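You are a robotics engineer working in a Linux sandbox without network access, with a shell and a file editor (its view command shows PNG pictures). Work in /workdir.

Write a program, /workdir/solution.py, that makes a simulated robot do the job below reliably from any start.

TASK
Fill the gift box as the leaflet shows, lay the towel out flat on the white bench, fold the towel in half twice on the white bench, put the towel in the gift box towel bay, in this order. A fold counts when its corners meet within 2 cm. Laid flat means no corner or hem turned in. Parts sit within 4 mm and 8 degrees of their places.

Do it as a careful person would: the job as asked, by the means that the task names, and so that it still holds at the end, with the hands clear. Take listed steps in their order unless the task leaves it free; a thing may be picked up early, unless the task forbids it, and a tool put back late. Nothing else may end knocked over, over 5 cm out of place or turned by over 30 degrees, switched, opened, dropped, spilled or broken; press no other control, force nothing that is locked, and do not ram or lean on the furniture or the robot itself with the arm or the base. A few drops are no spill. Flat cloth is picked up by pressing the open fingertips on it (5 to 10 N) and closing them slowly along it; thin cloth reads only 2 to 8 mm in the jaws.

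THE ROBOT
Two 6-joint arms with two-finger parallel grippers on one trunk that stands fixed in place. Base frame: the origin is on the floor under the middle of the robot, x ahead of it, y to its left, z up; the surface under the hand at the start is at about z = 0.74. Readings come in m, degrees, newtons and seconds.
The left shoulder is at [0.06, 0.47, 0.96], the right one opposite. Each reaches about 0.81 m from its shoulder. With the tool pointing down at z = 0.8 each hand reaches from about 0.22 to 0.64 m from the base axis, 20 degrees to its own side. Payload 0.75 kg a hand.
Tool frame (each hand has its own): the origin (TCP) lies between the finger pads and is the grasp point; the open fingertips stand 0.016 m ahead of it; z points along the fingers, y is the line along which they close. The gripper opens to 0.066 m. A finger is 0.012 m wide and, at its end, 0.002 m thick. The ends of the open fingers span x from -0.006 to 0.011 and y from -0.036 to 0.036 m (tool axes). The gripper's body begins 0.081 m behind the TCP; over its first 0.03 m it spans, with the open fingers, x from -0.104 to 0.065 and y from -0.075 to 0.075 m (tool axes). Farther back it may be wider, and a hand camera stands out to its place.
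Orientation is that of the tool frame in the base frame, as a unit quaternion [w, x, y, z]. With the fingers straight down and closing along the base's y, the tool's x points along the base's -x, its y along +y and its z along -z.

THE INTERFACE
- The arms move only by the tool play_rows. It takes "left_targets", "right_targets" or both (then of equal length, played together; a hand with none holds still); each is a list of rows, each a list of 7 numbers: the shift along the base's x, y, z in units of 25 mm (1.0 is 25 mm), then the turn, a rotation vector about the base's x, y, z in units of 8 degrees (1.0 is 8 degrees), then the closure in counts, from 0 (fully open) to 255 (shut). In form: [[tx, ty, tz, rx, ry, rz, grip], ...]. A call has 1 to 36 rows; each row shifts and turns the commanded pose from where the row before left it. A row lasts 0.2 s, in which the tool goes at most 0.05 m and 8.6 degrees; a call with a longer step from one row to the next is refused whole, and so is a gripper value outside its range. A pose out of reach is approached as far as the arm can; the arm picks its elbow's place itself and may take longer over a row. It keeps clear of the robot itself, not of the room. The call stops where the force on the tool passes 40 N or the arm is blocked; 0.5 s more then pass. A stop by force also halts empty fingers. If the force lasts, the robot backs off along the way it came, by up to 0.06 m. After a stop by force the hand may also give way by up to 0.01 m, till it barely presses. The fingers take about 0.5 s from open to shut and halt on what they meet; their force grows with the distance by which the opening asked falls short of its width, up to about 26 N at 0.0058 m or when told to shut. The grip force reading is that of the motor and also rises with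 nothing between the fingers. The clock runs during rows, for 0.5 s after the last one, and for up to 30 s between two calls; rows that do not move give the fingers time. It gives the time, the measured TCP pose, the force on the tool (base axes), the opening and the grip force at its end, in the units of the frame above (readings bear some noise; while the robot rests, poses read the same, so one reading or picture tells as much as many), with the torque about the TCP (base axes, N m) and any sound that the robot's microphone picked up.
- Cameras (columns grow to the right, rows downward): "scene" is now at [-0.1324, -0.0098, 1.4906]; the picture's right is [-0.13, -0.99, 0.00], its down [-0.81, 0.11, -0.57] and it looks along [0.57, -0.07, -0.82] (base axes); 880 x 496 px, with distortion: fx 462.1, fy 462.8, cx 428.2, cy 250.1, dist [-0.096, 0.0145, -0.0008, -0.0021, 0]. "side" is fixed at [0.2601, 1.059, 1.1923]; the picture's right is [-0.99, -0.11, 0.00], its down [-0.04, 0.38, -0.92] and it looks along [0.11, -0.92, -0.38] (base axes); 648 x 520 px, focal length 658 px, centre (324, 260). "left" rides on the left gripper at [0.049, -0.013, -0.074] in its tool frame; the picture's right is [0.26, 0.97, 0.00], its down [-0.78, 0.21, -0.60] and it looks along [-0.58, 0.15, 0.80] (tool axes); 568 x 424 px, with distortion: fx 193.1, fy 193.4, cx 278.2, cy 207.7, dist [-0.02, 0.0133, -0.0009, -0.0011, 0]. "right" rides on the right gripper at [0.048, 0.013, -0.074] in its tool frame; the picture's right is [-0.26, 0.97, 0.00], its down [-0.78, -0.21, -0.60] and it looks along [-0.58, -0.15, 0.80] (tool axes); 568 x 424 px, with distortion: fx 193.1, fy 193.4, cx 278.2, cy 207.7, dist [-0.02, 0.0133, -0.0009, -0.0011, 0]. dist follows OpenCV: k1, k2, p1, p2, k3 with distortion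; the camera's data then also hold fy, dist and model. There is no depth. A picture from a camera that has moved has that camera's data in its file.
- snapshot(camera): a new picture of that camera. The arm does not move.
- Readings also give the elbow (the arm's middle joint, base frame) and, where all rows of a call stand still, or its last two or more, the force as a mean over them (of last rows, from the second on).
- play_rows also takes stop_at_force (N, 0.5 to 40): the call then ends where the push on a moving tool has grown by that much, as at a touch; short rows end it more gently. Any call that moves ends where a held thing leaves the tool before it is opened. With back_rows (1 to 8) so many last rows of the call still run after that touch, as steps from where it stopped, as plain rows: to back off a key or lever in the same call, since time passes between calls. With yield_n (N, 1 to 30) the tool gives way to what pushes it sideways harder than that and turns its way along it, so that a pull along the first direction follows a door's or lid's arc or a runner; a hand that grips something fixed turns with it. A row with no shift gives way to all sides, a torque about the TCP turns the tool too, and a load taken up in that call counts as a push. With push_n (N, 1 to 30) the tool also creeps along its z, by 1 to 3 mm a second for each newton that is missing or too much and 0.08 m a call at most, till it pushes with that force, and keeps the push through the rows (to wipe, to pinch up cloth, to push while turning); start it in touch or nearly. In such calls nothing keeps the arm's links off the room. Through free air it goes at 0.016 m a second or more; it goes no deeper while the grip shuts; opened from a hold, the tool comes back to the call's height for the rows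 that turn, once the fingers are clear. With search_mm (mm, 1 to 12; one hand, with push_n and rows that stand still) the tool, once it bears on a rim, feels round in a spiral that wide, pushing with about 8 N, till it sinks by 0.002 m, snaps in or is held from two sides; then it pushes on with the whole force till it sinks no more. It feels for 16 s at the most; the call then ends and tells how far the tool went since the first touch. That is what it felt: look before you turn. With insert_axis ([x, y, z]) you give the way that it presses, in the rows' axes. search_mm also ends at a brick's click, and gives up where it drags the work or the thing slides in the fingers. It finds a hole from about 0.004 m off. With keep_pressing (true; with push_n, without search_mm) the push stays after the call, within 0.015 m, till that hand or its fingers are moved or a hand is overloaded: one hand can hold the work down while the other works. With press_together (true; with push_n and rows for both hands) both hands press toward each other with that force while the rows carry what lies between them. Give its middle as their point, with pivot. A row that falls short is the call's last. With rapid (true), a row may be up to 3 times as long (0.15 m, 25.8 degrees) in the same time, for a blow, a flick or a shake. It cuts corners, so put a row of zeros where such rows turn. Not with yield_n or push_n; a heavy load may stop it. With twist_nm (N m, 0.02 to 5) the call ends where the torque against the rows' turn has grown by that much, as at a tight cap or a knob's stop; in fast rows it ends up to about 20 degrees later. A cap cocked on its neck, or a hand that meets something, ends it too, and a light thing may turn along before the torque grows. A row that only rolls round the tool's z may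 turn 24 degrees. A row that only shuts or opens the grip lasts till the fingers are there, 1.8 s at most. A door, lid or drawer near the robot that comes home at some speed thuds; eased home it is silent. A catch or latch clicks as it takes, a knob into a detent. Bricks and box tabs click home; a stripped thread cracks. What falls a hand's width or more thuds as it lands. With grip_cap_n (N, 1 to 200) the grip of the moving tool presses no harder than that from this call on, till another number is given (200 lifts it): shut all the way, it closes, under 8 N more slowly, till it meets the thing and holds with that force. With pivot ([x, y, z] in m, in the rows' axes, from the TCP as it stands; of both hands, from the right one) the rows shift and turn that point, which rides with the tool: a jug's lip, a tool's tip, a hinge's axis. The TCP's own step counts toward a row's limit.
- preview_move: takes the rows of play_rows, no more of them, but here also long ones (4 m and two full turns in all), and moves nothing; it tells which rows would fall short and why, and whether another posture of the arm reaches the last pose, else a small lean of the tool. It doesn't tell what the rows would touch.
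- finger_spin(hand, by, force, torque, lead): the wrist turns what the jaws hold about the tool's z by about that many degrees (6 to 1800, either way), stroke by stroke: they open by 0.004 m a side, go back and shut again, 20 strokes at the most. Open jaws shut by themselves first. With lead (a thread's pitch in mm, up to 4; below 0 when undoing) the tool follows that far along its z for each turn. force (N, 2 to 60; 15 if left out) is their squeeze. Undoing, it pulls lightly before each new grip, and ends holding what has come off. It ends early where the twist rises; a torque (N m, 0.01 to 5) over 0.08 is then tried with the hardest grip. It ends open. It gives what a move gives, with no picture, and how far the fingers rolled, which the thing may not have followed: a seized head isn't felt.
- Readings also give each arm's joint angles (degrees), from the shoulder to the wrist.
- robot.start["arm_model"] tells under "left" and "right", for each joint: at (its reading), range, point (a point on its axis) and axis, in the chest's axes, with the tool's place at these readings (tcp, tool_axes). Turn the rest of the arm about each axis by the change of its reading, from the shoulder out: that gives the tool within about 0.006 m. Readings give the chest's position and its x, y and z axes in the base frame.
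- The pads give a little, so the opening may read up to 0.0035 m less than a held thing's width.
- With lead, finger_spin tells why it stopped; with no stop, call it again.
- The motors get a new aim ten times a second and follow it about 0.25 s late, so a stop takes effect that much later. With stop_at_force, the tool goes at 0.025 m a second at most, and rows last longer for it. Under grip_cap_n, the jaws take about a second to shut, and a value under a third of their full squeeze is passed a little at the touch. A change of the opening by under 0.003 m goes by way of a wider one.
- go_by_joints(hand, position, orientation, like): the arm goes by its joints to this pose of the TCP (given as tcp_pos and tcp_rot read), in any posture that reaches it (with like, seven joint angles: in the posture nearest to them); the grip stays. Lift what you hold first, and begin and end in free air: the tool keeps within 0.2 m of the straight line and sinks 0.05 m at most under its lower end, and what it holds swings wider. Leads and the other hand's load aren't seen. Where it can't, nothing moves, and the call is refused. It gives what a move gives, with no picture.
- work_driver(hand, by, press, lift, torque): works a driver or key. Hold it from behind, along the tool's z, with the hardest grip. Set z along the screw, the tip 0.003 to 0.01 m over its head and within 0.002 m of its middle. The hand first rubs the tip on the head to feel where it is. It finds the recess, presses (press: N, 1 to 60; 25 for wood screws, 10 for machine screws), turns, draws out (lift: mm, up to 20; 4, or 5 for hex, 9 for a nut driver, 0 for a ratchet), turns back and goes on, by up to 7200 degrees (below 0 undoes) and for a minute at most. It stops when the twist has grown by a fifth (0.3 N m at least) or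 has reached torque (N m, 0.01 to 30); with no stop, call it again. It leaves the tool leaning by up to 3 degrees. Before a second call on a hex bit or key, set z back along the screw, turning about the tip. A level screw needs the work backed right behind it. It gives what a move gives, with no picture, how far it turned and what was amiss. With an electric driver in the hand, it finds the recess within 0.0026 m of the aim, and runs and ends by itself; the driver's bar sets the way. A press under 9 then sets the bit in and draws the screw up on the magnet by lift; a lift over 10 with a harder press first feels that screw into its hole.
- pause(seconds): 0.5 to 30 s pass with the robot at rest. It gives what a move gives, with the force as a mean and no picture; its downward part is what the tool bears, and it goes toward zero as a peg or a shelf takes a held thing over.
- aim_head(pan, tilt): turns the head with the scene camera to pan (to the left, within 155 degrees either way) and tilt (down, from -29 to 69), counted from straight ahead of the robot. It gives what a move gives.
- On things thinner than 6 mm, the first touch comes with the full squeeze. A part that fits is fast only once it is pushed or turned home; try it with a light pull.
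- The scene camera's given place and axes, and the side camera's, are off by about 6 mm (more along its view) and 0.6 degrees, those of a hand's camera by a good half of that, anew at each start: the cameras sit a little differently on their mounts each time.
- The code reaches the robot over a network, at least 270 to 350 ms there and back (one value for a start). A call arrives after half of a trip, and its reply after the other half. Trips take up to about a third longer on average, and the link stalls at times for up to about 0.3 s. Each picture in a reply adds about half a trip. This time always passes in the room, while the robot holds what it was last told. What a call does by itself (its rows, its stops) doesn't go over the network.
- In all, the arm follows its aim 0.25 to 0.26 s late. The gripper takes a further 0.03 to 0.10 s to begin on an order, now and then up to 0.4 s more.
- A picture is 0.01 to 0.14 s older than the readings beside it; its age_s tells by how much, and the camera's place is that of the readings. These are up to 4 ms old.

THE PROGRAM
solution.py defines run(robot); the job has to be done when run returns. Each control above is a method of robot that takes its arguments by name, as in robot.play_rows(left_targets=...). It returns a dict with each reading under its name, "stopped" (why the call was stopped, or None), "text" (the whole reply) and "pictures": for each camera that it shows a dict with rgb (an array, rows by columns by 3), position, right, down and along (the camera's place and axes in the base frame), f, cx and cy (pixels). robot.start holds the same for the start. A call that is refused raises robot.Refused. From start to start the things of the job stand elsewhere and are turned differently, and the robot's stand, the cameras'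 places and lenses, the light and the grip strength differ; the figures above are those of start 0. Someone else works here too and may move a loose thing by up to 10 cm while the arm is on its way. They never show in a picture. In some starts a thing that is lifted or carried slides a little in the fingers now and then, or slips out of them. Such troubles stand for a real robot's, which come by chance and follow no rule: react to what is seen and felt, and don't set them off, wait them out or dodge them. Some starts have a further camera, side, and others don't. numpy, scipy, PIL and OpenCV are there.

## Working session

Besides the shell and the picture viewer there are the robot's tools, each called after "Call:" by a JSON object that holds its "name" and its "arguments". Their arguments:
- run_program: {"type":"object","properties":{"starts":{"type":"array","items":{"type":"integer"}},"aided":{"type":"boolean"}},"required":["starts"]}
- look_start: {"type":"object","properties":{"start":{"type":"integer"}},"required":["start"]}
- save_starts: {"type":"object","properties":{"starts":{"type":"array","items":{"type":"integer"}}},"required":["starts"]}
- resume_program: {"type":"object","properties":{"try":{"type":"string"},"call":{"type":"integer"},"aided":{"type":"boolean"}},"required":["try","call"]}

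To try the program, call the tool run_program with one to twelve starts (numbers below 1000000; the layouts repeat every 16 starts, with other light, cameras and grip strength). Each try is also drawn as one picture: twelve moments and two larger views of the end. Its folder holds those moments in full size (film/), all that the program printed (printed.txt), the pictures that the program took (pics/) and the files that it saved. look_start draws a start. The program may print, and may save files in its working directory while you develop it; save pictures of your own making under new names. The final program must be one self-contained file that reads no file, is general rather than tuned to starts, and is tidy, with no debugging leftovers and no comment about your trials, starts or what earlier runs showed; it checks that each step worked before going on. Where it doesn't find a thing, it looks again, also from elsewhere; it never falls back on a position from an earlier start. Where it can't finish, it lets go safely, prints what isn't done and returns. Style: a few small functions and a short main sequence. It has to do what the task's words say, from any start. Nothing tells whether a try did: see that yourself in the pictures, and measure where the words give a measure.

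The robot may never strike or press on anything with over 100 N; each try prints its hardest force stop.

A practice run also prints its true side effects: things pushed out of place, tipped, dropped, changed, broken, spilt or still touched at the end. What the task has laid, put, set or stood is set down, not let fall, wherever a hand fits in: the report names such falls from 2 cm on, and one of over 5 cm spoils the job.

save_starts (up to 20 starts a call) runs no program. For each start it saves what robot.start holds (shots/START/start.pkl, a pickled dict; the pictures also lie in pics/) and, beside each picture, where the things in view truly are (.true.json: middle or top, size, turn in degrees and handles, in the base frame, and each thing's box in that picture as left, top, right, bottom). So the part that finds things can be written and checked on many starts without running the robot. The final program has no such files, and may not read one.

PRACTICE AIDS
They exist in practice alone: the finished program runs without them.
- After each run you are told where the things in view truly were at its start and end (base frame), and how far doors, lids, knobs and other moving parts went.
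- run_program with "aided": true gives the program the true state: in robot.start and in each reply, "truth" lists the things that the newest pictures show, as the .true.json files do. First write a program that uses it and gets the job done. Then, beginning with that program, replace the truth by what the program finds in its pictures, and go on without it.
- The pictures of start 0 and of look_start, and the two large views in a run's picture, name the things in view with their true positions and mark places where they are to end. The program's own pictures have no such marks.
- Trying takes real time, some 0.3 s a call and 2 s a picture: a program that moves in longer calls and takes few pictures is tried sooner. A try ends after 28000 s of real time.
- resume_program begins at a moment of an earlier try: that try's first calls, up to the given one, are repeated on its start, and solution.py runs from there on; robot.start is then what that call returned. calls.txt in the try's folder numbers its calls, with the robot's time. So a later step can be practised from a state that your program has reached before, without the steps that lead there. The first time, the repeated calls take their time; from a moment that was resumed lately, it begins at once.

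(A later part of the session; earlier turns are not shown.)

```bash
cd /workdir; cat src/30_things.py src/40_robot.py
```

```text
# ---------------------------------------------------------------- finding the box and the parts

@dataclass
class Frame:
    """Where a rigid thing is: the middle of its underside, and its axes as columns."""
    origin: np.ndarray
    axes: np.ndarray

    def place(self, points):
        return self.origin + np.asarray(points, float) @ self.axes.T

    def local(self, points):
        return (points - self.origin) @ self.axes

    def moved(self, x):
        """Shifted by x[:3] and turned by x[3:] degrees, both in its own axes."""
        return Frame(self.place(x[:3]), self.axes @ turned(x[3:]))

    @property
    def heading(self):
        return bearing(self.axes[:, 0])


def level_frame(xy, heading=0.0, z=BENCH):
    return Frame(at(xy, z), rot("z", heading))


def ring(count, start=0.0, end=2 * math.pi):
    angles = start + (end - start) * (np.arange(count) + 0.5) / count
    return np.stack([np.cos(angles), np.sin(angles), 0 * angles], 1)


def box_outline(eye):
    """The box's edges between dark and light as seen from `eye`: points, tangents, ways to the light side."""
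    points, outward = [], []
    for kind in LEAFLET:
        points.append(at(kind.pocket, INSERT_TOP) + (kind.radius + POCKET_PLAY) * ring(24))
        outward.append(ring(24))
    a, b = BOX_HALF[0] - BOX_WALL, BOX_HALF[1] - BOX_WALL
    for x0, x1, y, floor, light in ((-BOX_HALF[0], *BOX_HALF, 0.0, 1), (-a, DIVIDER[0], b, BOX_FLOOR, -1),
                                    (DIVIDER[1], a, b, INSERT_TOP, -1)):
        corners = np.array([(x0, -y), (x1, -y), (x1, y), (x0, y), (x0, -y)])
        for p, q in zip(corners, corners[1:]):
            normal = light * np.cross(unit(at(q - p, 0)), UP)
            z = floor if (eye[:2] - p) @ normal[:2] > 0 else BOX_HEIGHT
            points.append(at(p, z) + np.linspace(0.08, 0.92, 16)[:, None] * at(q - p, 0))
            outward.append(np.tile(normal, (16, 1)))
    outward = np.vstack(outward)
    return np.vstack(points), np.cross(outward, UP), outward


def part_outline(kind, eye):
    """A part's silhouette and the rims of its sections as seen from `eye`, in its own axes."""
    facing, pieces = math.atan2(eye[1], eye[0]), []
    for number, (radius, low, high) in enumerate(kind.sections):
        half = math.acos(min(radius / max(length(eye[:2]), 1e-6), 1.0))
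        for side in ring(2, facing - 2 * half, facing + 2 * half):
            heights = np.linspace(low + 0.003, high - 0.002, round((high - low) / 0.006))
            pieces += [(radius * side + z * UP, UP, side) for z in heights]
        if number == 0:
            near = ring(14, facing - half, facing + half)
            pieces += [(radius * n + low * UP, np.cross(n, UP), n - UP) for n in near]
        arc = math.pi if number == len(kind.sections) - 1 else 1.8
        rim = ring(round(radius * 500 * arc), facing - arc, facing + arc)
        pieces += [(radius * n + high * UP, np.cross(n, UP), n) for n in rim]
    return tuple(np.array(column) for column in zip(*pieces))


def part_hull(kind, frame, margin=0.0):
    return frame.place(np.vstack([(radius + margin) * ring(12) + z * UP
                                  for radius, low, high in kind.sections for z in (low, high + margin)]))


def block_hull(frame, half, height, margin=0.0):
    x, y = half[0] + margin, half[1] + margin
    return frame.place(list(itertools.product((-x, x), (-y, y), (0, height + margin))))


def fit_frame(view, image, guess, outline, spread, reaches, hidden, least):
    """Refines a frame by its outline(eye); returns it, the share of the outline found, and the edges."""
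    @functools.lru_cache(1)
    def laid_out(x0):
        return outline(guess.moved(np.array(x0)).local(view.eye))

    def outline_at(x, x0):
        frame, (points, tangents, outward) = guess.moved(x), laid_out(tuple(x0))
        return frame.place(points), tangents @ frame.axes.T, outward @ frame.axes.T

    x, share, (points, pixels, normals) = fit_outline(view, image, outline_at, spread, reaches, hidden, least)
    frame = guess.moved(x)
    return frame, share, (frame.local(points), pixels, normals)


def fit_box(view, guess, spread, reaches, hidden=False):
    return fit_frame(view, view.colours[..., 1], guess, box_outline, spread, reaches, view.robot_mask | hidden, 0.1)


def part_image(view, kind):
    """The picture in which a part's edges are sought: its colours, and how like the part's they are."""
    shades = np.sqrt(np.maximum(view.colours, 0))
    return shades if kind.colour is None else np.dstack([shades, 0.12 * view.likeness(kind.colour)])


def fit_part(view, kind, guess, spread, hidden=False, reaches=(4, 3, 2, 2)):
    return fit_frame(view, part_image(view, kind), guess, functools.partial(part_outline, kind), spread, reaches,
                     hidden | np.zeros(view.rgb.shape[:2], bool), 0.02)


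def part_scores(view, kind, frames, hidden=False):
    """How well a part's outline and colour show at each of these frames, from 0 to 1."""
    points, tangents, outward = part_outline(kind, frames[len(frames) // 2].local(view.eye))
    origins, axes = np.array([f.origin for f in frames]), np.array([f.axes.T for f in frames])
    pixels, normals = image_normals(view, origins[:, None] + points @ axes, tangents @ axes, outward @ axes)
    shades = np.sqrt(np.maximum(view.colours, 0))
    across = np.stack([view.sample(shades, pixels + k * normals) for k in (-3, -1, 1, 3)])
    step = np.linalg.norm(across[2] - across[1], axis=-1)
    ramp = np.linalg.norm(across[3] - across[0], axis=-1)
    score = np.clip(np.minimum(step, 1.7 * step - 0.45 * ramp) / 0.05, 0, 1)
    if kind.colour is None:
        score *= view.sample(view.hsv[..., 1] < 0.16, pixels - 3 * normals)
    else:
        like = view.likeness(kind.colour)
        inside, outside = view.sample(like, pixels - 2 * normals), view.sample(like, pixels + 2 * normals)
        score = 0.4 * score + 0.6 * inside * (1 - 0.6 * outside)
    seen = view.sample(hidden | np.zeros(view.rgb.shape[:2], bool), pixels, 1.0) == 0
    return (score * seen).sum(1) / np.maximum(seen.sum(1), 0.6 * len(points))


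def search_part(view, kind, guess, reach, step, hidden=False):
    """The best of the places around `guess`, shifted level, and its score."""
    shifts = np.arange(-reach, reach + step / 2, step)
    frames = [Frame(guess.origin + [x, y, 0], guess.axes) for x in shifts for y in shifts]
    scores = part_scores(view, kind, frames, hidden)
    return frames[int(np.argmax(scores))], float(scores.max())


class Plan:
    """A grid on the bench as seen from above: rows run along x, columns along y."""
    CELL, CORNER, SHAPE = 0.0025, np.array([0.12, -0.78]), (330, 624)

    @classmethod
    def cells(cls, xy):
        """As picture coordinates: column, row."""
        return ((np.asarray(xy)[..., :2] - cls.CORNER) / cls.CELL)[..., ::-1]

    @classmethod
    def places(cls, cells):
        return cls.CORNER + np.asarray(cells, float)[..., ::-1] * cls.CELL

    @classmethod
    def grid(cls):
        return cls.places(np.stack(np.meshgrid(np.arange(cls.SHAPE[1]), np.arange(cls.SHAPE[0])), -1))

    @classmethod
    def of(cls, view, image, z=BENCH):
        """The image as it would lie on the level z."""
        return view.sample(image, view.project(np.dstack([cls.grid(), np.full(cls.SHAPE, z)])))

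    @classmethod
    def area(cls, points):
        """The mask of these points' convex hull."""
        mask = np.zeros(cls.SHAPE, np.uint8)
        cv2.fillConvexPoly(mask, cv2.convexHull(cls.cells(points).round().astype(np.int32)), 1)
        return mask > 0


def find_box(view, hidden=False):
    """The box anywhere on the bench, or None."""
    red = Plan.of(view, view.likeness(BOX_COLOUR), BENCH + 0.8 * BOX_HEIGHT)
    red = cv2.resize(red, None, fx=0.5, fy=0.5, interpolation=cv2.INTER_AREA)
    offsets = (np.stack(np.meshgrid(np.arange(-48, 49), np.arange(-48, 49), indexing="ij"), -1)) * 2 * Plan.CELL
    found = []
    for heading in range(0, 360, 5):
        x, y = np.moveaxis(offsets @ rot("z", heading)[:2, :2], -1, 0)
        depth = np.minimum(BOX_HALF[0] - np.abs(x), BOX_HALF[1] - np.abs(y))
        walls = (np.abs(depth) < 0.008) | ((depth > 0) & (np.abs(x - np.mean(DIVIDER)) < 0.008))
        match = cv2.filter2D(red, -1, np.where(walls, 1.0, -0.15 * (depth > 0)).astype(np.float32),
                             borderType=cv2.BORDER_CONSTANT)
        _, score, _, cell = cv2.minMaxLoc(match)
        found.append((score, heading, Plan.places(2 * np.array(cell) + 0.5)))
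    fits = [fit_box(view, level_frame(xy, heading), (0.01, 0.01, 0.004, 0.4, 0.4, 4), (6, 4, 3, 2), hidden)
            for _, heading, xy in sorted(found, key=lambda f: -f[0])[:3]]
    best = max(fits, key=lambda fit: fit[1])
    return best if best[1] > 0.55 else None


def bench_mask(view):
    """The part of the plan that is the white bench, with whatever stands on it."""
    hsv = Plan.of(view, view.hsv)
    pale = opened((hsv[..., 2] > 0.62) & (hsv[..., 1] < 0.11), 2)
    middle = Plan.area(np.array([(0.3, -0.15), (0.3, 0.2), (0.6, 0.2), (0.6, -0.15)]))
    return Plan.area(Plan.places(pixels_of(max(blobs(pale), key=lambda part: (part & middle).sum()))))


def bright_discs(view, radius, z):
    """For each place of the plan, how much a pale disc on the level z stands out there on all sides."""
    grey = cv2.GaussianBlur(Plan.of(view, view.colours.min(2), z), (0, 0), 0.8)
    total = np.zeros(Plan.SHAPE, np.float32)
    for way in ring(20)[:, :2] / Plan.CELL:
        inside, outside = (np.roll(grey, np.round(r * way).astype(int), (0, 1)) for r in (radius - 0.005, radius + 0.005))
        total += np.clip((inside - outside) / 0.05, -1, 1) * (inside > 0.6) / 20
    return total


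def part_candidates(view, kind, allowed):
    """Places of the plan where a part may be: patches of its colour, or for a white one, its bright lid."""
    if kind.colour is None:
        evidence = bright_discs(view, kind.radius, BENCH + kind.height) * allowed
    else:
        evidence = cv2.GaussianBlur(Plan.of(view, view.likeness(kind.colour), BENCH + kind.height / 2) * allowed,
                                    (0, 0), 5)
    for _ in range(5):
        _, peak, _, cell = cv2.minMaxLoc(evidence)
        if peak < 0.1:
            return
        cv2.circle(evidence, cell, 16, 0, -1)
        yield Plan.places(cell)


def find_standing(view, kind, allowed, hidden=False):
    """An upright part anywhere in the allowed part of the plan: its frame and score."""
    found = [search_part(view, kind, level_frame(xy), 0.021 if kind.colour else 0.006, 0.003, hidden)
             for xy in part_candidates(view, kind, allowed)]
    if not found:
        return None, 0.0
    return search_part(view, kind, max(found, key=lambda f: f[1])[0], 0.003, 0.001, hidden)


def fit_rectangle(evidence, half):
    """The level frame of the rectangle of this size that holds the most evidence in the plan, and its mean there."""
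    coarse = cv2.resize(evidence.astype(np.float32), None, fx=0.5, fy=0.5, interpolation=cv2.INTER_AREA)
    span = np.arange(-round(length(half) / Plan.CELL / 2) - 3, round(length(half) / Plan.CELL / 2) + 4)
    offsets, found = np.stack(np.meshgrid(span, span, indexing="ij"), -1) * 2 * Plan.CELL, []
    for heading in range(-90, 90, 2):
        depth = (half - np.abs(offsets @ rot("z", heading)[:2, :2])).min(2)
        shape = np.clip(0.5 + depth / 0.02, 0, 1).astype(np.float32)
        _, score, _, cell = cv2.minMaxLoc(cv2.filter2D(coarse, -1, shape / shape.sum(), borderType=cv2.BORDER_CONSTANT))
        found.append((score, heading, Plan.places(2 * np.array(cell) + 0.5)))
    score, heading, xy = max(found, key=lambda f: f[0])
    return level_frame(xy, heading), score


def find_tray(view):
    """The towel's tray, or None."""
    orange = view.likeness(TRAY_COLOUR)
    unknown = view.robot_mask | grown(view.likeness(TOWEL_COLOUR) > 0.3, 2)
    frame, score = fit_rectangle(Plan.of(view, (2 * orange - 1) * ~unknown, BENCH + TRAY_HEIGHT / 2), TRAY_HALF)
    return frame if score > 0.15 else None


# ---------------------------------------------------------------- moving the robot

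FULL_GAP, FINGERTIP, PAD_MIDDLE = 0.066, 0.016, 0.003
GRIPPER_BODY = np.array([*itertools.product((-0.04, 0.04), (-0.075, 0.075), [-0.081]), (0.066, 0, -0.07), (-0.104, 0, -0.081)])
PARKED = {"left": Frame(np.array([0.25, 0.62, 1.02]), tool(30)), "right": Frame(np.array([0.24, -0.66, 1.02]), tool(-30))}


class Arm:
    """One arm: its last readings, and the errors of its joints' zeros and of its camera's mount."""

    def __init__(self, hand, reply):
        self.hand, self.closure = hand, 0
        self.offsets, self.mount, self.aim = np.zeros(6), np.zeros(6), None
        self.read(reply)

    def read(self, reply):
        w, x, y, z = reply[self.hand + "_tcp_rot"]
        self.reading = Frame(np.array(reply[self.hand + "_tcp_pos"]), Rotation.from_quat([x, y, z, w]).as_matrix())
        self.joints = np.delete(reply[self.hand + "_joint angles"], 2)
        self.gap, self.force = reply[self.hand + "_finger_gap"], np.array(reply[self.hand + "_force"])

    def corrected(self, read, joints, mount=np.zeros(6)):
        """Where a frame that rides on the gripper truly is."""
        (p, r), (true_p, true_r) = forward(self.hand, joints), forward(self.hand, joints + self.offsets)
        return Frame(true_p + true_r @ (r.T @ (read.origin - p) + mount[:3]), true_r @ turned(mount[3:]) @ r.T @ read.axes)

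    @property
    def pose(self):
        return self.corrected(self.reading, self.joints)

    def solve(self, pose):
        return inverse(self.hand, pose.origin, pose.axes)

    def reaches(self, pose, margin=0.0):
        """Whether the joints allow this pose, and the gripper's body keeps off the robot's own platform."""
        x, _, z = pose.place(GRIPPER_BODY).T
        if np.any((x < np.where(z < 0.835, 0.18, 0.148) + 0.002 * margin) & (z < 0.9)):
            return False
        return joint_margin(self.hand, pose.origin, pose.axes) > margin

    def azimuth(self, position):
        return bearing(position[:2] - shoulder(self.hand)[:2])

    def between(self, a, b, share):
        """A pose on the straight way from a to b; a wide turn goes the way that the wrist allows."""
        if length(turn_between(a.axes, b.axes)) > 100:
            middle = Frame((a.origin + b.origin) / 2, forward(self.hand, (self.solve(a) + self.solve(b)) / 2)[1])
            a, b, share = (a, middle, 2 * share) if share < 0.5 else (middle, b, 2 * share - 1)
        return Frame(a.origin + share * (b.origin - a.origin), turned(share * turn_between(a.axes, b.axes)) @ a.axes)

    def softness(self, q):
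        """Degrees by which each joint sags under the arm's weight, and by which friction lets it trail."""
        position, axes = forward(self.hand, q)
        reach = length((position - 0.15 * axes[:, 2] - shoulder(self.hand))[:2])
        return (np.array([0, 3.1 * reach - 0.33, 0.5, 0, 0.15, 0]),
                np.array([0.27, 0.27 + 1.1 * reach, 0.4, 0.1, 0.12, 0.25]))

    def aims(self, poses):
        """The joint aims from here through these poses, each led by the sag and the friction to be overcome."""
        rest = self.solve(self.pose) - self.offsets
        sag, band = self.softness(rest)
        lead = 0 * band if self.aim is None else np.clip(self.aim + sag - rest, -band - 0.3, band + 0.3)
        aims = [rest + lead - sag]
        for pose in poses:
            q = self.solve(pose) - self.offsets
            sag, band = self.softness(q)
            moves = np.abs(q - rest) > 0.05
            lead, rest = np.where(moves, band * np.sign(q - rest), lead), np.where(moves, q, rest)
            aims.append(q + lead - sag)
        return aims

    def rows(self, aims, closures):
        steps = [forward(self.hand, q) for q in aims]
        return [[*((q - p) / 0.025).tolist(), *(turn_between(r, s) / 8).tolist(), int(closure)]
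                for (p, r), (q, s), closure in zip(steps, steps[1:], closures)]


def shifted(pose, shift):
    return Frame(pose.origin + shift, pose.axes)


def at_height(pose, z):
    return Frame(at(pose.origin, z), pose.axes)


def closure_for(gap):
    return round(255 * (1 - min(max(gap / FULL_GAP, 0), 1)))


class Robot:
    """The robot in true coordinates."""

    def __init__(self, controls):
        self.controls = controls
        self.arms = {hand: Arm(hand, controls.start) for hand in SIDE}
        self.left, self.right = self.arms["left"], self.arms["right"]
        self.head_error = np.zeros(6)

    def call(self, control, **arguments):
        reply = getattr(self.controls, control)(**arguments)
        for arm in self.arms.values():
            arm.read(reply)
        return reply["stopped"]

    def move(self, ways, speed=0.17, turn_rate=32.0, settle=0, gap=None, may_stop=False, **options):
        """Takes each arm through its list of poses, all in step. With `gap`, the fingers go there on the way."""
        ways = {arm: [arm.pose] + list(way) for arm, way in ways.items()}
        spans = np.max([[max(length(b.origin - a.origin) / speed, length(turn_between(a.axes, b.axes)) / turn_rate, 1e-3)
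                         for a, b in zip(way, way[1:])] for way in ways.values()], axis=0)
        steps = np.minimum(np.arange(1, math.ceil(spans.sum() / 0.2) + 2), 2)
        clock = np.cumsum(np.minimum(steps, steps[::-1]), dtype=float)
        marks = np.interp(clock / clock[-1] * spans.sum(), np.r_[0, np.cumsum(spans)], np.arange(len(spans) + 1))
        marks = np.r_[marks, [marks[-1]] * settle]
        plans = {}
        for arm, way in ways.items():
            legs = np.minimum(marks.astype(int), len(spans) - 1)
            poses = [arm.between(way[leg], way[leg + 1], mark - leg) for leg, mark in zip(legs, marks)]
            if not all(arm.reaches(pose, -2.4) for pose in poses[len(poses) // 4:]):
                raise Trouble(f"a pose is out of the {arm.hand} arm's reach")
            goal = arm.closure if gap is None else closure_for(gap)
            plans[arm] = arm.aims(poses), np.linspace(arm.closure, goal, len(poses) + 1)[1:].round()
        stopped = self.play(plans, **options)
        if stopped and not may_stop:
            raise Trouble(f"the move was stopped ({stopped})")
        return stopped

    def swing(self, goals, **options):
        """Takes the arms to these poses with every joint turning evenly."""
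        ends = {arm: (arm.solve(arm.pose), arm.solve(goal)) for arm, goal in goals.items()}
        self.move({arm: [Frame(*forward(arm.hand, q)) for q in np.linspace(*ends[arm], 13)[1:]] for arm in goals},
                  **options)

    def play(self, plans, **options):
        rows = {arm: arm.rows(*plan) for arm, plan in plans.items()}
        count = len(next(iter(rows.values())))
        for first in range(0, count, 36):
            stopped = self.call("play_rows", **{arm.hand + "_targets": r[first:first + 36] for arm, r in rows.items()},
                                **options)
            last = min(first + 36, count)
            for arm, (aims, closures) in plans.items():
                arm.closure, arm.aim = closures[last - 1], arm.solve(arm.reading) if stopped else aims[last]
            if stopped:
                return stopped
        return None

    def grip(self, arms, gap, rows=1, **options):
        """Takes the fingers of these arms to a gap, over so many rows."""
        goal, targets = closure_for(gap), {}
        for arm in arms:
            closures = np.linspace(arm.closure, goal, rows + 1)[1:].round()
            targets[arm.hand + "_targets"] = [[0, 0, 0, 0, 0, 0, int(c)] for c in (*closures, goal)]
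            arm.closure = goal
        return self.call("play_rows", **targets, **options)

    def settle_at(self, goals, tolerance=0.001, tries=4, **options):
        """Brings the arms to these poses as nearly as their friction allows."""
        for _ in range(tries):
            ways = {arm: [goal] for arm, goal in goals.items() if length(goal.origin - arm.pose.origin) > tolerance}
            if not ways:
                return
            self.move(ways, speed=0.06, **options)

    def travel(self, arm, goal, level, **options):
        """Up to the level, across, and down to the goal."""
        here = arm.pose
        way = [at_height(pose, max(level, pose.origin[2])) for pose in (here, goal)]
        self.move({arm: way + [goal]}, **options)

    def park(self, *arms):
        """Takes the arms up and out of the scene camera's view."""
        ways = {arm: [self.lifted(arm), PARKED[arm.hand]] for arm in arms or self.arms.values()
                if length(arm.pose.origin - PARKED[arm.hand].origin) > 0.03}
        if ways:
            self.move(ways, speed=0.2)

    @staticmethod
    def lifted(arm):
        return at_height(arm.pose, max(arm.pose.origin[2], BENCH + 0.14))

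    def look(self, camera):
        view = View(self.controls.snapshot(camera=camera)["pictures"][camera])
        view.camera, view.joints = camera, self.arms[camera].joints if camera in self.arms else None
        return self.aligned(view)

    def aligned(self, view):
        """Gives the view its camera's true place, as far as that is known."""
        if view.camera in self.arms:
            arm = self.arms[view.camera]
            camera = arm.corrected(Frame(*view.given), view.joints, arm.mount)
        else:
            camera = Frame(*view.given).moved(self.head_error)
        view.eye, view.axes = camera.origin, camera.axes
        return view


def gripper_points(hand, gap):
    """Points on the gripper's underside and flanks, in tool axes."""
    points = []
    for back in (0, 0.008, 0.018, 0.03, 0.042, 0.055, 0.07, 0.085):
        for x in (-0.003 - 0.15 * back, 0.003, 0.008 + 0.2 * back):
            for y in np.linspace(gap / 2, gap / 2 + min(0.002 + 0.43 * back, 0.035), 3):
                points += [(x, y, FINGERTIP - back), (x, -y, FINGERTIP - back)]
    points += itertools.product(np.linspace(-0.04, 0.04, 5), np.linspace(-0.075, 0.075, 9), [-0.081])
    points += itertools.product((-0.104, -0.08, -0.06), (-0.025, 0, 0.025), [-0.081])
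    points += itertools.product((0.038, 0.052, 0.066), -0.013 * SIDE[hand] + np.array([-0.015, 0, 0.015]), (-0.07, -0.09))
    return np.array(points)
```

```bash
cd /workdir; cat src/45_bench.py src/50_parts.py
```

```text
# ---------------------------------------------------------------- what is on the bench

FINGER_EDGES = (  # of the right hand's open fingers as its camera sees them, in mm: from, to, outward
    ((-1.8, 33, 16), (-5.8, 33, -25), (-1, -1, 0)), ((7.5, 35, 16), (13.4, 47, -12), (1, 1, 0)),
    ((-2, 33, 16.4), (7.5, 33, 16.4), (0, -1, 1)), ((-0.9, -33, 16), (-9.3, -33, -25), (-1, 1, 0)),
    ((7.8, -35, 16), (13.5, -47, -12), (1, -1, 0)), ((-2, -33, 15.2), (7.5, -33, 15.2), (0, 1, 1)))
HEAD = {"pan": 0, "tilt": 46}


class Bench:
    """Where things were last seen."""

    def __init__(self):
        self.view = self.box = self.tray = self.tray_home = self.front = self.in_hand = None
        self.area = self.towel = np.zeros(Plan.SHAPE, bool)
        self.parts, self.packed = {}, set()

    def pocket(self, kind):
        return Frame(self.box.place(at(kind.pocket, BOX_FLOOR)), self.box.axes)

    def standing(self):
        return {**self.parts, **{kind: self.pocket(kind) for kind in self.packed}}

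    def tray_area(self):
        return Plan.area(block_hull(self.tray, TRAY_HALF, 0)) if self.tray else np.zeros(Plan.SHAPE, bool)

    def hulls(self, without=None):
        return [part_hull(kind, frame, 0.002) for kind, frame in self.standing().items() if kind != without]

    def heights(self, without=None, towel=True):
        """The height above the bench of whatever stands at each place of the plan."""
        heights = np.maximum(TRAY_HEIGHT * self.tray_area(), 0.085 * towel * self.towel).astype(np.float32)
        x, y, _ = np.moveaxis(self.box.local(np.dstack([Plan.grid(), np.full(Plan.SHAPE, BENCH)])), -1, 0)
        depth = np.minimum(BOX_HALF[0] - np.abs(x), BOX_HALF[1] - np.abs(y))
        wall = (depth < 0.005) | (np.abs(x - np.mean(DIVIDER)) < 0.003)
        box = np.where(wall, BOX_HEIGHT, np.where(x > DIVIDER[1], INSERT_TOP, BOX_FLOOR))
        heights = np.where(depth > -0.001, box, heights).astype(np.float32)
        for kind, frame in self.standing().items():
            if kind != without:
                hull = part_hull(kind, frame)
                heights[Plan.area(hull)] = hull[:, 2].max() - BENCH
        return heights


class Obstacles:
    """A height map, widened by several margins."""
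    MARGINS = (1, 3, 5, 8)

    def __init__(self, heights):
        self.maps = [BENCH + cv2.dilate(heights, disc(margin)) for margin in self.MARGINS]

    def tops(self, points, grade):
        column, row = np.clip(Plan.cells(points).round().astype(int), 0, np.array(Plan.SHAPE[::-1]) - 1).T
        return self.maps[grade][row, column]

    def room(self, points, headroom=0.002):
        """By how many of the margins these points keep clear: 0 if they don't."""
        return sum(bool(np.all(points[:, 2] - self.tops(points, grade) > headroom)) for grade in range(len(self.maps)))

    def level(self, arm, start, goal, points):
        """The least height of the TCP at which these points of the tool pass over all on the way."""
        lifts = []
        for share in np.linspace(0, 1, 25):
            pose = at_height(arm.between(start, goal, share), 0.0)
            placed = pose.place(points)
            lifts.append((self.tops(placed, -1) - placed[:, 2]).max())
        return max(lifts) + 0.014


def towel_area(view, bench, height):
    """The part of the plan that the towel covers, if its outline lies at this height."""
    teal = (Plan.of(view, view.likeness(TOWEL_COLOUR), BENCH + height) > 0.5) & grown(bench.area, 30)
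    parts = blobs(closed(opened(teal, 1), 2), 600)
    return parts[0] if parts else np.zeros(Plan.SHAPE, bool)


def survey(robot, bench):
    """Looks over the bench for the box, the tray, the towel and the parts; returns the view."""
    robot.park()
    view = bench.view = robot.look("scene")
    found = find_box(view, view.covered_by(*(part_hull(kind, bench.pocket(kind), 0.003) for kind in bench.packed)))
    if found is None:
        raise Trouble("the gift box is not to be seen")
    bench.box = level_frame(found[0].origin, found[0].heading)
    bench.area = bench_mask(view)
    bench.front = Plan.grid()[bench.area & (np.abs(Plan.grid()[..., 1]) < 0.1)][:, 0].min()
    bench.tray, bench.towel = find_tray(view) or bench.tray, towel_area(view, bench, 0.02)
    allowed = bench.area & (Plan.grid()[..., 0] < bench.front + 0.56) & ~Plan.area(block_hull(bench.box, BOX_HALF, 0))
    bench.parts = {}
    for kind in sorted(set(LEAFLET) - bench.packed, key=lambda kind: (kind.colour is None, kind.name)):
        hidden = view.covered_by(*bench.hulls()) if kind.colour is None else False
        frame, score = find_standing(view, kind, allowed & ~grown(bench.tray_area(), 4) if kind.name == "candle tin" else allowed, hidden)
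        if score > (0.5 if kind.colour else 0.68):
            bench.parts[kind] = frame
    return view


def finger_shift(arm, view):
    """How far the hand's camera sits from where it is given, judged by the open fingers; None if unclear."""
    pose, pieces = arm.pose, []
    for line in np.array(FINGER_EDGES, float) * [0.001, -0.001 * SIDE[arm.hand], 0.001]:
        for share in np.linspace(0.2, 0.85, 12 if length(line[1] - line[0]) > 0.02 else 4):
            pieces.append((line[0] + share * (line[1] - line[0]), unit(line[1] - line[0]), unit(line[2])))
    outline, image = tuple(np.array(column) for column in zip(*pieces)), np.sqrt(np.clip(view.colours.max(2), 0, 0.5))
    frame, share, _ = fit_frame(view, image, pose, lambda eye: outline, (0.003,) * 3 + (1e-4,) * 3, (14, 10, 6, 3, 2),
                                np.zeros(image.shape), 0.04)
    return arm.mount[:3] - pose.local(frame.origin) if share > 0.7 else None


def viewing_poses(arm, bench):
    """Poses in varied postures from which the hand's camera sees the box and, from the left, the parts."""
    middle = bench.box.origin
    if arm.hand == "right":
        ways = [(middle[:2] + shift, turn, lean, z) for shift, turn, lean, z in (
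            ((-0.08, -0.05), -35, 5, 0.93), ((-0.02, 0.05), 55, 10, 0.9), ((-0.06, 0.12), -70, -5, 0.9))]
        ways.append(((0.36, -0.04), -95, 20, 0.9))
    else:
        ways = [((0.52, 0.1), -65, 20, 0.9), ((0.33, -0.05), 0, 10, 0.9), ((0.32, 0.16), 0, 10, 0.97)]
    poses = [Frame(at(xy, z), tool(arm.azimuth(np.array(xy)) + turn, lean)) for xy, turn, lean, z in ways]
    return [pose for pose in poses if arm.reaches(pose)]


def adjust(robot, sightings, things, fingers):
    """Finds the errors of joints and cameras, and the things' places, that best explain all the sightings."""
    spread = np.concatenate([[0.005] * 3 + [0.5] * 3] + [[1.5] * 6 + [0.003] * 3 + [0.3] * 3] * 2 + [[0.02, 0.02, 3]] * len(things))
    first = dict(things)

    def misses(x):
        robot.head_error, robot.left.offsets, robot.left.mount, robot.right.offsets, robot.right.mount = (
            (x * spread)[:30].reshape(5, 6))
        for name, (dx, dy, turn) in zip(first, (x * spread)[30:].reshape(-1, 3)):
            things[name] = level_frame(first[name].origin[:2] + (dx, dy), first[name].heading + turn * (name == "box"))
        terms = [x] + [(arm.mount[:3] - shift) / 0.0008 for arm, shift in fingers.items()]
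        for view, seen in sightings:
            robot.aligned(view)
            for name, (points, pixels, normals) in seen.items():
                miss = ((view.project(things[name].place(points)) - pixels) * normals).sum(1)
                terms.append(np.arcsinh(miss / 0.5) * min(1.0, math.sqrt(80 / len(miss))))
        return np.concatenate(terms)

    return float(np.median(np.abs(misses(least_squares(misses, np.zeros(len(spread)), max_nfev=25).x))))


def calibrate(robot, bench):
    """Brings both arms and the three cameras into agreement by looking at the box and the parts from each."""
    views, fingers = [survey(robot, bench)], {}
    for arm in (robot.right, robot.left):
        shifts = []
        for pose in viewing_poses(arm, bench):
            robot.travel(arm, pose, BENCH + 0.16, settle=1, gap=FULL_GAP)
            views.append(robot.look(arm.hand))
            shifts += [shift for shift in [finger_shift(arm, views[-1])] if shift is not None]
        if shifts:
            fingers[arm] = np.median(shifts, axis=0)
            arm.mount = np.r_[fingers[arm], 0, 0, 0]
        robot.park(arm)
    things = {"box": bench.box, **bench.parts}
    survey(robot, bench)
    if length(bench.box.origin - things["box"].origin) > 0.004 or abs(wrap(bench.box.heading - things["box"].heading)) > 1.5:
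        raise Trouble("the gift box was moved while it was looked at")
    things = {name: frame for name, frame in things.items()
              if name == "box" or name in bench.parts and length(bench.parts[name].origin - frame.origin) < 0.004}
    for rough in (True, False):
        sightings = [(view, things_in(robot.aligned(view), bench, things, rough)) for view in views]
        miss = adjust(robot, sightings, things, fingers)
    if miss > 0.8 or sum("box" in seen for _, seen in sightings) < len(views) - 2:
        raise Trouble("the cameras' views do not agree")
    bench.box = things.pop("box")
    survey(robot, bench)


def things_in(view, bench, things, rough):
    """The edges of the box and, once the errors are roughly known, of the parts in this view."""
    hulls = {name: part_hull(name, frame, 0.008 if rough else 0.003) for name, frame in things.items() if name != "box"}
    hidden, seen = view.covered_by(*hulls.values()), {}
    _, share, edges = fit_box(view, things["box"], (0.01, 0.01, 0.01, 2, 2, 2), (14, 14, 10, 7, 4, 3, 2)[0 if rough else 3:], hidden)
    if share > 0.6 and len(edges[0]) > 60:
        seen["box"] = edges
    for kind in () if rough else hulls:
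        away = length(things[kind].origin - view.eye)
        if kind.colour and (away < 0.3 or view.camera == "scene"):
            nearer = [hull for other, hull in hulls.items() if length(things[other].origin - view.eye) < away]
            hidden = view.robot_mask | view.covered_by(*nearer)
            guess, score = search_part(view, kind, things[kind], 0.006, 0.0015, hidden)
            frame, share, (points, pixels, normals) = fit_part(view, kind, guess, (0.002,) * 3 + (0.5,) * 3, hidden)
            if score > 0.6 and share > 0.6 and len(points) > 25:
                seen[kind] = (points, pixels, normals)
    return seen


# ---------------------------------------------------------------- filling the box

OVER_PARTS = BENCH + 0.115  # a TCP at this height passes over every part


def holding_pose(kind, frame, heading, lean):
    """The tool's pose with its pads on an upright part."""
    axes = tool(heading, lean)
    return Frame(frame.place([0, 0, kind.held_at]) - axes @ [PAD_MIDDLE, 0, 0.007], axes)


def best_heading(arm, kind, frame, lean, gap, obstacles):
    """The cost and heading of the roomiest way to hold a part that stands there; None if there is none."""
    points, options = gripper_points(arm.hand, gap), []
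    for turn in range(-120, 121, 10):
        heading = arm.azimuth(frame.origin) + turn
        pose = holding_pose(kind, frame, heading, lean)
        if arm.reaches(pose, 1.5) and arm.reaches(at_height(pose, OVER_PARTS + 0.06), 1.5):
            room = obstacles.room(pose.place(points))
            if room:
                options.append((abs(turn) / 100 + (4, 1.5, 0.5, 0)[room - 1], heading))
    return min(options, default=None)


def plan_carry(arm, kind, start, goal, obstacles):
    """The lean and the two headings with which this arm takes a part from start to goal; None if it can't."""
    options = []
    for lean in (0, 8, 15, 20, 25, 30, 35, 40):
        take = best_heading(arm, kind, start, lean, min(2 * kind.radius + 0.022, FULL_GAP), obstacles)
        put = take and best_heading(arm, kind, goal, lean, 2 * kind.radius + 0.008, obstacles)
        if put:
            options.append((take[0] + put[0] + (max(lean - 8, 4) / 18) ** 2, lean, take[1], put[1]))
    return min(options)[1:] if options else None


def relay_spots(robot, bench, heights):
    """Free places that both arms reach, the best first."""
    free = cv2.distanceTransform((bench.area & (heights == 0)).astype(np.uint8), cv2.DIST_L2, 5) * Plan.CELL
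    grid = Plan.grid()
    reach = np.maximum(*(np.linalg.norm(grid - shoulder(hand)[:2], axis=2) for hand in SIDE))
    worth = (np.minimum(free, 0.08) - 0.6 * np.maximum(reach, 0.55) - 9 * (free < 0.045)).astype(np.float32)
    for _ in range(6):
        cell = cv2.minMaxLoc(worth)[3]
        cv2.circle(worth, cell, 14, -9, -1)
        yield level_frame(Plan.places(cell))


def locate_part(robot, arm, bench, kind, guess, reach):
    """Finds an upright part near the guess with the hand's camera."""
    view = robot.look(arm.hand)
    hidden = view.robot_mask
    frame, score = search_part(view, kind, guess, reach, 0.001 + reach / 30, hidden)
    frame, share, _ = fit_part(view, kind, frame, (0.002, 0.002, 0.0007, 0.3, 0.3, 1e-3), hidden)
    print("  located", kind.name, (frame.origin - guess.origin) * 1000, round(score, 2), round(share, 2))  # DEBUG
    if score < 0.3 or share < 0.2:
        raise Trouble(f"the {kind.name} is not where it was seen")
    return level_frame(frame.origin)


def pick_part(robot, arm, bench, kind, heading, lean):
    """Grips an upright part; returns its frame in tool axes."""
    frame, gap = bench.parts[kind], min(2 * kind.radius + 0.022, FULL_GAP)
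    robot.travel(arm, at_height(holding_pose(kind, frame, heading, lean), OVER_PARTS), OVER_PARTS + 0.02, settle=1, gap=gap)
    frame = bench.parts[kind] = locate_part(robot, arm, bench, kind, frame, 0.015)
    goal = holding_pose(kind, frame, heading, lean)
    robot.move({arm: [at_height(goal, arm.pose.origin[2] - 0.004), goal]}, speed=0.06)
    robot.settle_at({arm: goal}, 0.0015, 2)
    frame = locate_part(robot, arm, bench, kind, frame, 0.006)
    robot.settle_at({arm: holding_pose(kind, frame, heading, lean)}, 0.0015, 2)
    robot.grip([arm], 0.0, rows=3)
    if not holds(arm, kind):
        raise Trouble(f"the fingers missed the {kind.name}")
    held = Frame(arm.pose.local(frame.origin) * [1, 0, 1], arm.pose.axes.T)
    bench.in_hand = arm, kind, held, bench.parts.pop(kind), heading
    return held


def holds(arm, kind):
    return -0.005 < arm.gap - 2 * kind.radius < 0.002


def tool_for(held, goal, heading):
    """The tool's pose that brings a held thing to the goal, upright, with the fingers closing across the heading."""
    axes = goal.axes @ held.axes.T
    axes = rot("z", heading + 90 - bearing(axes[:, 1])) @ axes
    return Frame(goal.origin - axes @ held.origin, axes)


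def carry_part(robot, arm, kind, held, goal, heading, obstacles):
    """Carries the part just clear of what lies on the way, till it hangs over the goal."""
    end = tool_for(held, goal, heading)
    level = obstacles.level(arm, arm.pose, end, np.vstack([gripper_points(arm.hand, arm.gap), part_hull(kind, held)]))
    robot.travel(arm, end, level, speed=0.13, settle=1)
    if not holds(arm, kind):
        raise Trouble(f"the {kind.name} slipped out of the fingers")


def see_held(view, arm, kind, held):
    """Where the part now sits in the fingers, in tool axes."""
    pose = arm.pose
    guess = Frame(pose.place(held.origin), pose.axes @ held.axes)
    pivot, frames = guess.place([0, 0, kind.held_at]), []
    for swing, along, across in itertools.product((0, -24, -16, -8, 8, 16, 24), np.arange(-0.012, 0.005, 0.002),
                                                  np.arange(-0.006, 0.007, 0.002)):
        turn = turned(swing * pose.axes[:, 1])
        frames.append(Frame(pivot + turn @ (guess.origin - pivot) + along * UP + across * pose.axes[:, 0], turn @ guess.axes))
    frames.insert(len(frames) // 2, guess)
    hidden = view.robot_mask if kind.colour is None else view.robot_mask & (view.likeness(kind.colour) < 0.3)
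    scores = part_scores(view, kind, frames, hidden)
    starts = [guess, frames[int(np.argmax(scores))]]
    fits = [fit_part(view, kind, start, (0.002, 0.002, 0.0015, 2, 2, 1e-3), hidden) for start in starts]
    frame, share, _ = fits[1] if fits[1][1] > fits[0][1] + 0.08 else fits[0]
    print("  held", (frame.origin - guess.origin) * 1000, turn_between(guess.axes, frame.axes), [round(f[1], 2) for f in fits])  # DEBUG
    return Frame(pose.local(frame.origin), pose.axes.T @ frame.axes) if share > 0.5 else held


def see_box(view, bench, hulls):
    """The box as this view shows it."""
    hidden = view.covered_by(*bench.hulls(), *hulls)
    box, share, edges = fit_box(view, bench.box, (0.004, 0.004, 0.001, 0.25, 0.25, 1.5), (8, 6, 4, 3, 2), hidden)
    print("  box", (box.origin - bench.box.origin) * 1000, turn_between(bench.box.axes, box.axes), round(share, 2), len(edges[0]))  # DEBUG
    if share < 0.5 or len(edges[0]) < 25:
        raise Trouble("the gift box is not where it was seen")
    return box


def insert_part(robot, arm, bench, kind, held, heading):
    """Lines the held part up with its pocket by the hand's camera and lowers it in."""
    def pose_at(height):
        pocket = bench.pocket(kind)
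        return tool_for(held, shifted(pocket, height * pocket.axes[:, 2]), heading)

    rim = INSERT_TOP - BOX_FLOOR
    for look in range(6):
        view = robot.look(arm.hand)
        held = see_held(view, arm, kind, held)
        part = Frame(arm.pose.place(held.origin), arm.pose.axes @ held.axes)
        bench.box = see_box(view, bench, [part_hull(kind, part, 0.002)])
        off = bench.pocket(kind).local(part.origin)
        print("  off", off * 1000)  # DEBUG
        if look and length(off[:2]) < 0.0015:
            break
        robot.move({arm: [pose_at(max(off[2] - 0.004, rim + 0.008)), pose_at(rim + 0.006)]}, speed=0.04)
        robot.settle_at({arm: pose_at(rim + 0.005)}, 0.0012, 2)
    for height in (0.003, 0.001, -0.002, -0.008):
        robot.move({arm: [pose_at(rim + height)]}, speed=0.02)
        print("  step", height, bench.pocket(kind).local(arm.pose.place(held.origin)) * 1000, arm.force)  # DEBUG
    if bench.pocket(kind).local(arm.pose.place(held.origin))[2] > rim - 0.0045:
        robot.call("play_rows", **{arm.hand + "_targets": [[0, 0, 0, 0, 0, 0, 255]] * 2}, push_n=7, search_mm=4, insert_axis=[0, 0, -1])
        print("  search", robot.controls.last["text"][-400:], bench.pocket(kind).local(arm.pose.place(held.origin)) * 1000)  # DEBUG
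    for _ in range(2):
        robot.move({arm: [at_height(arm.pose, pose_at(-0.001).origin[2])]}, speed=0.03)
        depth = bench.pocket(kind).local(arm.pose.place(held.origin))
        print("  down", depth * 1000, arm.force)  # DEBUG
        if depth[2] < 0.002:
            break
    if depth[2] > 0.008:
        raise Trouble(f"the {kind.name} does not go into its pocket")


def let_go_of_part(robot, arm, bench, kind):
    robot.grip([arm], 2 * kind.radius + 0.008)
    bench.in_hand = None
    robot.move({arm: [at_height(arm.pose, OVER_PARTS)]}, speed=0.1)


def stand_part(robot, arm, bench, kind, held, spot, heading):
    """Sets the held part down on the bench."""
    held = see_held(robot.look(arm.hand), arm, kind, held)
    robot.move({arm: [tool_for(held, shifted(spot, 0.006 * UP), heading)]}, speed=0.04)
    for _ in range(2):
        robot.move({arm: [tool_for(held, shifted(spot, -0.001 * UP), heading)]}, speed=0.03)
    bench.parts[kind] = level_frame(arm.pose.place(held.origin))
    let_go_of_part(robot, arm, bench, kind)


def return_part(robot, bench):
    """Stands the part that is still in the fingers back where it was taken from."""
    arm, kind, held, spot, heading = bench.in_hand
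    if holds(arm, kind):
        carry_part(robot, arm, kind, held, shifted(spot, 0.015 * UP), heading, Obstacles(bench.heights(kind)))
        stand_part(robot, arm, bench, kind, held, spot, heading)


def check_packed(robot, arm, bench, kind):
    view, pocket = robot.look(arm.hand), bench.pocket(kind)
    nearer = [hull for hull in bench.hulls() if length(hull.mean(0) - view.eye) < length(pocket.origin - view.eye)]
    frame, share, _ = fit_part(view, kind, pocket, (0.002, 0.002, 0.003, 2, 2, 1e-3), view.robot_mask | view.covered_by(*nearer))
    print("  packed", pocket.local(frame.origin) * 1000, turn_between(pocket.axes, frame.axes), round(share, 2), part_truth(kind))  # DEBUG


def relay_part(robot, bench, kind, obstacles):
    """Has the left hand bring a part to where the right one reaches it."""
    for spot in relay_spots(robot, bench, bench.heights(kind)):
        way = plan_carry(robot.left, kind, bench.parts[kind], spot, obstacles)
        if way and plan_carry(robot.right, kind, spot, bench.pocket(kind), obstacles):
            robot.park(robot.right)
            held = pick_part(robot, robot.left, bench, kind, way[1], way[0])
            carry_part(robot, robot.left, kind, held, shifted(spot, 0.015 * UP), way[2], obstacles)
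            stand_part(robot, robot.left, bench, kind, held, spot, way[2])
            return robot.park(robot.left)
    raise Trouble(f"neither hand has a way to take the {kind.name}")


def pack_part(robot, bench, kind):
    arm, obstacles = robot.right, Obstacles(bench.heights(kind))
    if kind not in bench.parts:
        raise Trouble(f"the {kind.name} is not to be seen")
    way = plan_carry(arm, kind, bench.parts[kind], bench.pocket(kind), obstacles)
    if way is None:
        relay_part(robot, bench, kind, obstacles)
        way = plan_carry(arm, kind, bench.parts[kind], bench.pocket(kind), obstacles)
    if way is None:
        raise Trouble(f"the right hand has no way to take the {kind.name}")
    lean, take, put = way
    print(kind.name, way)  # DEBUG
    held = pick_part(robot, arm, bench, kind, take, lean)
    carry_part(robot, arm, kind, held, shifted(bench.pocket(kind), 0.036 * UP), put, obstacles)
    insert_part(robot, arm, bench, kind, held, put)
    let_go_of_part(robot, arm, bench, kind)
    check_packed(robot, arm, bench, kind)
    bench.packed.add(kind)
```

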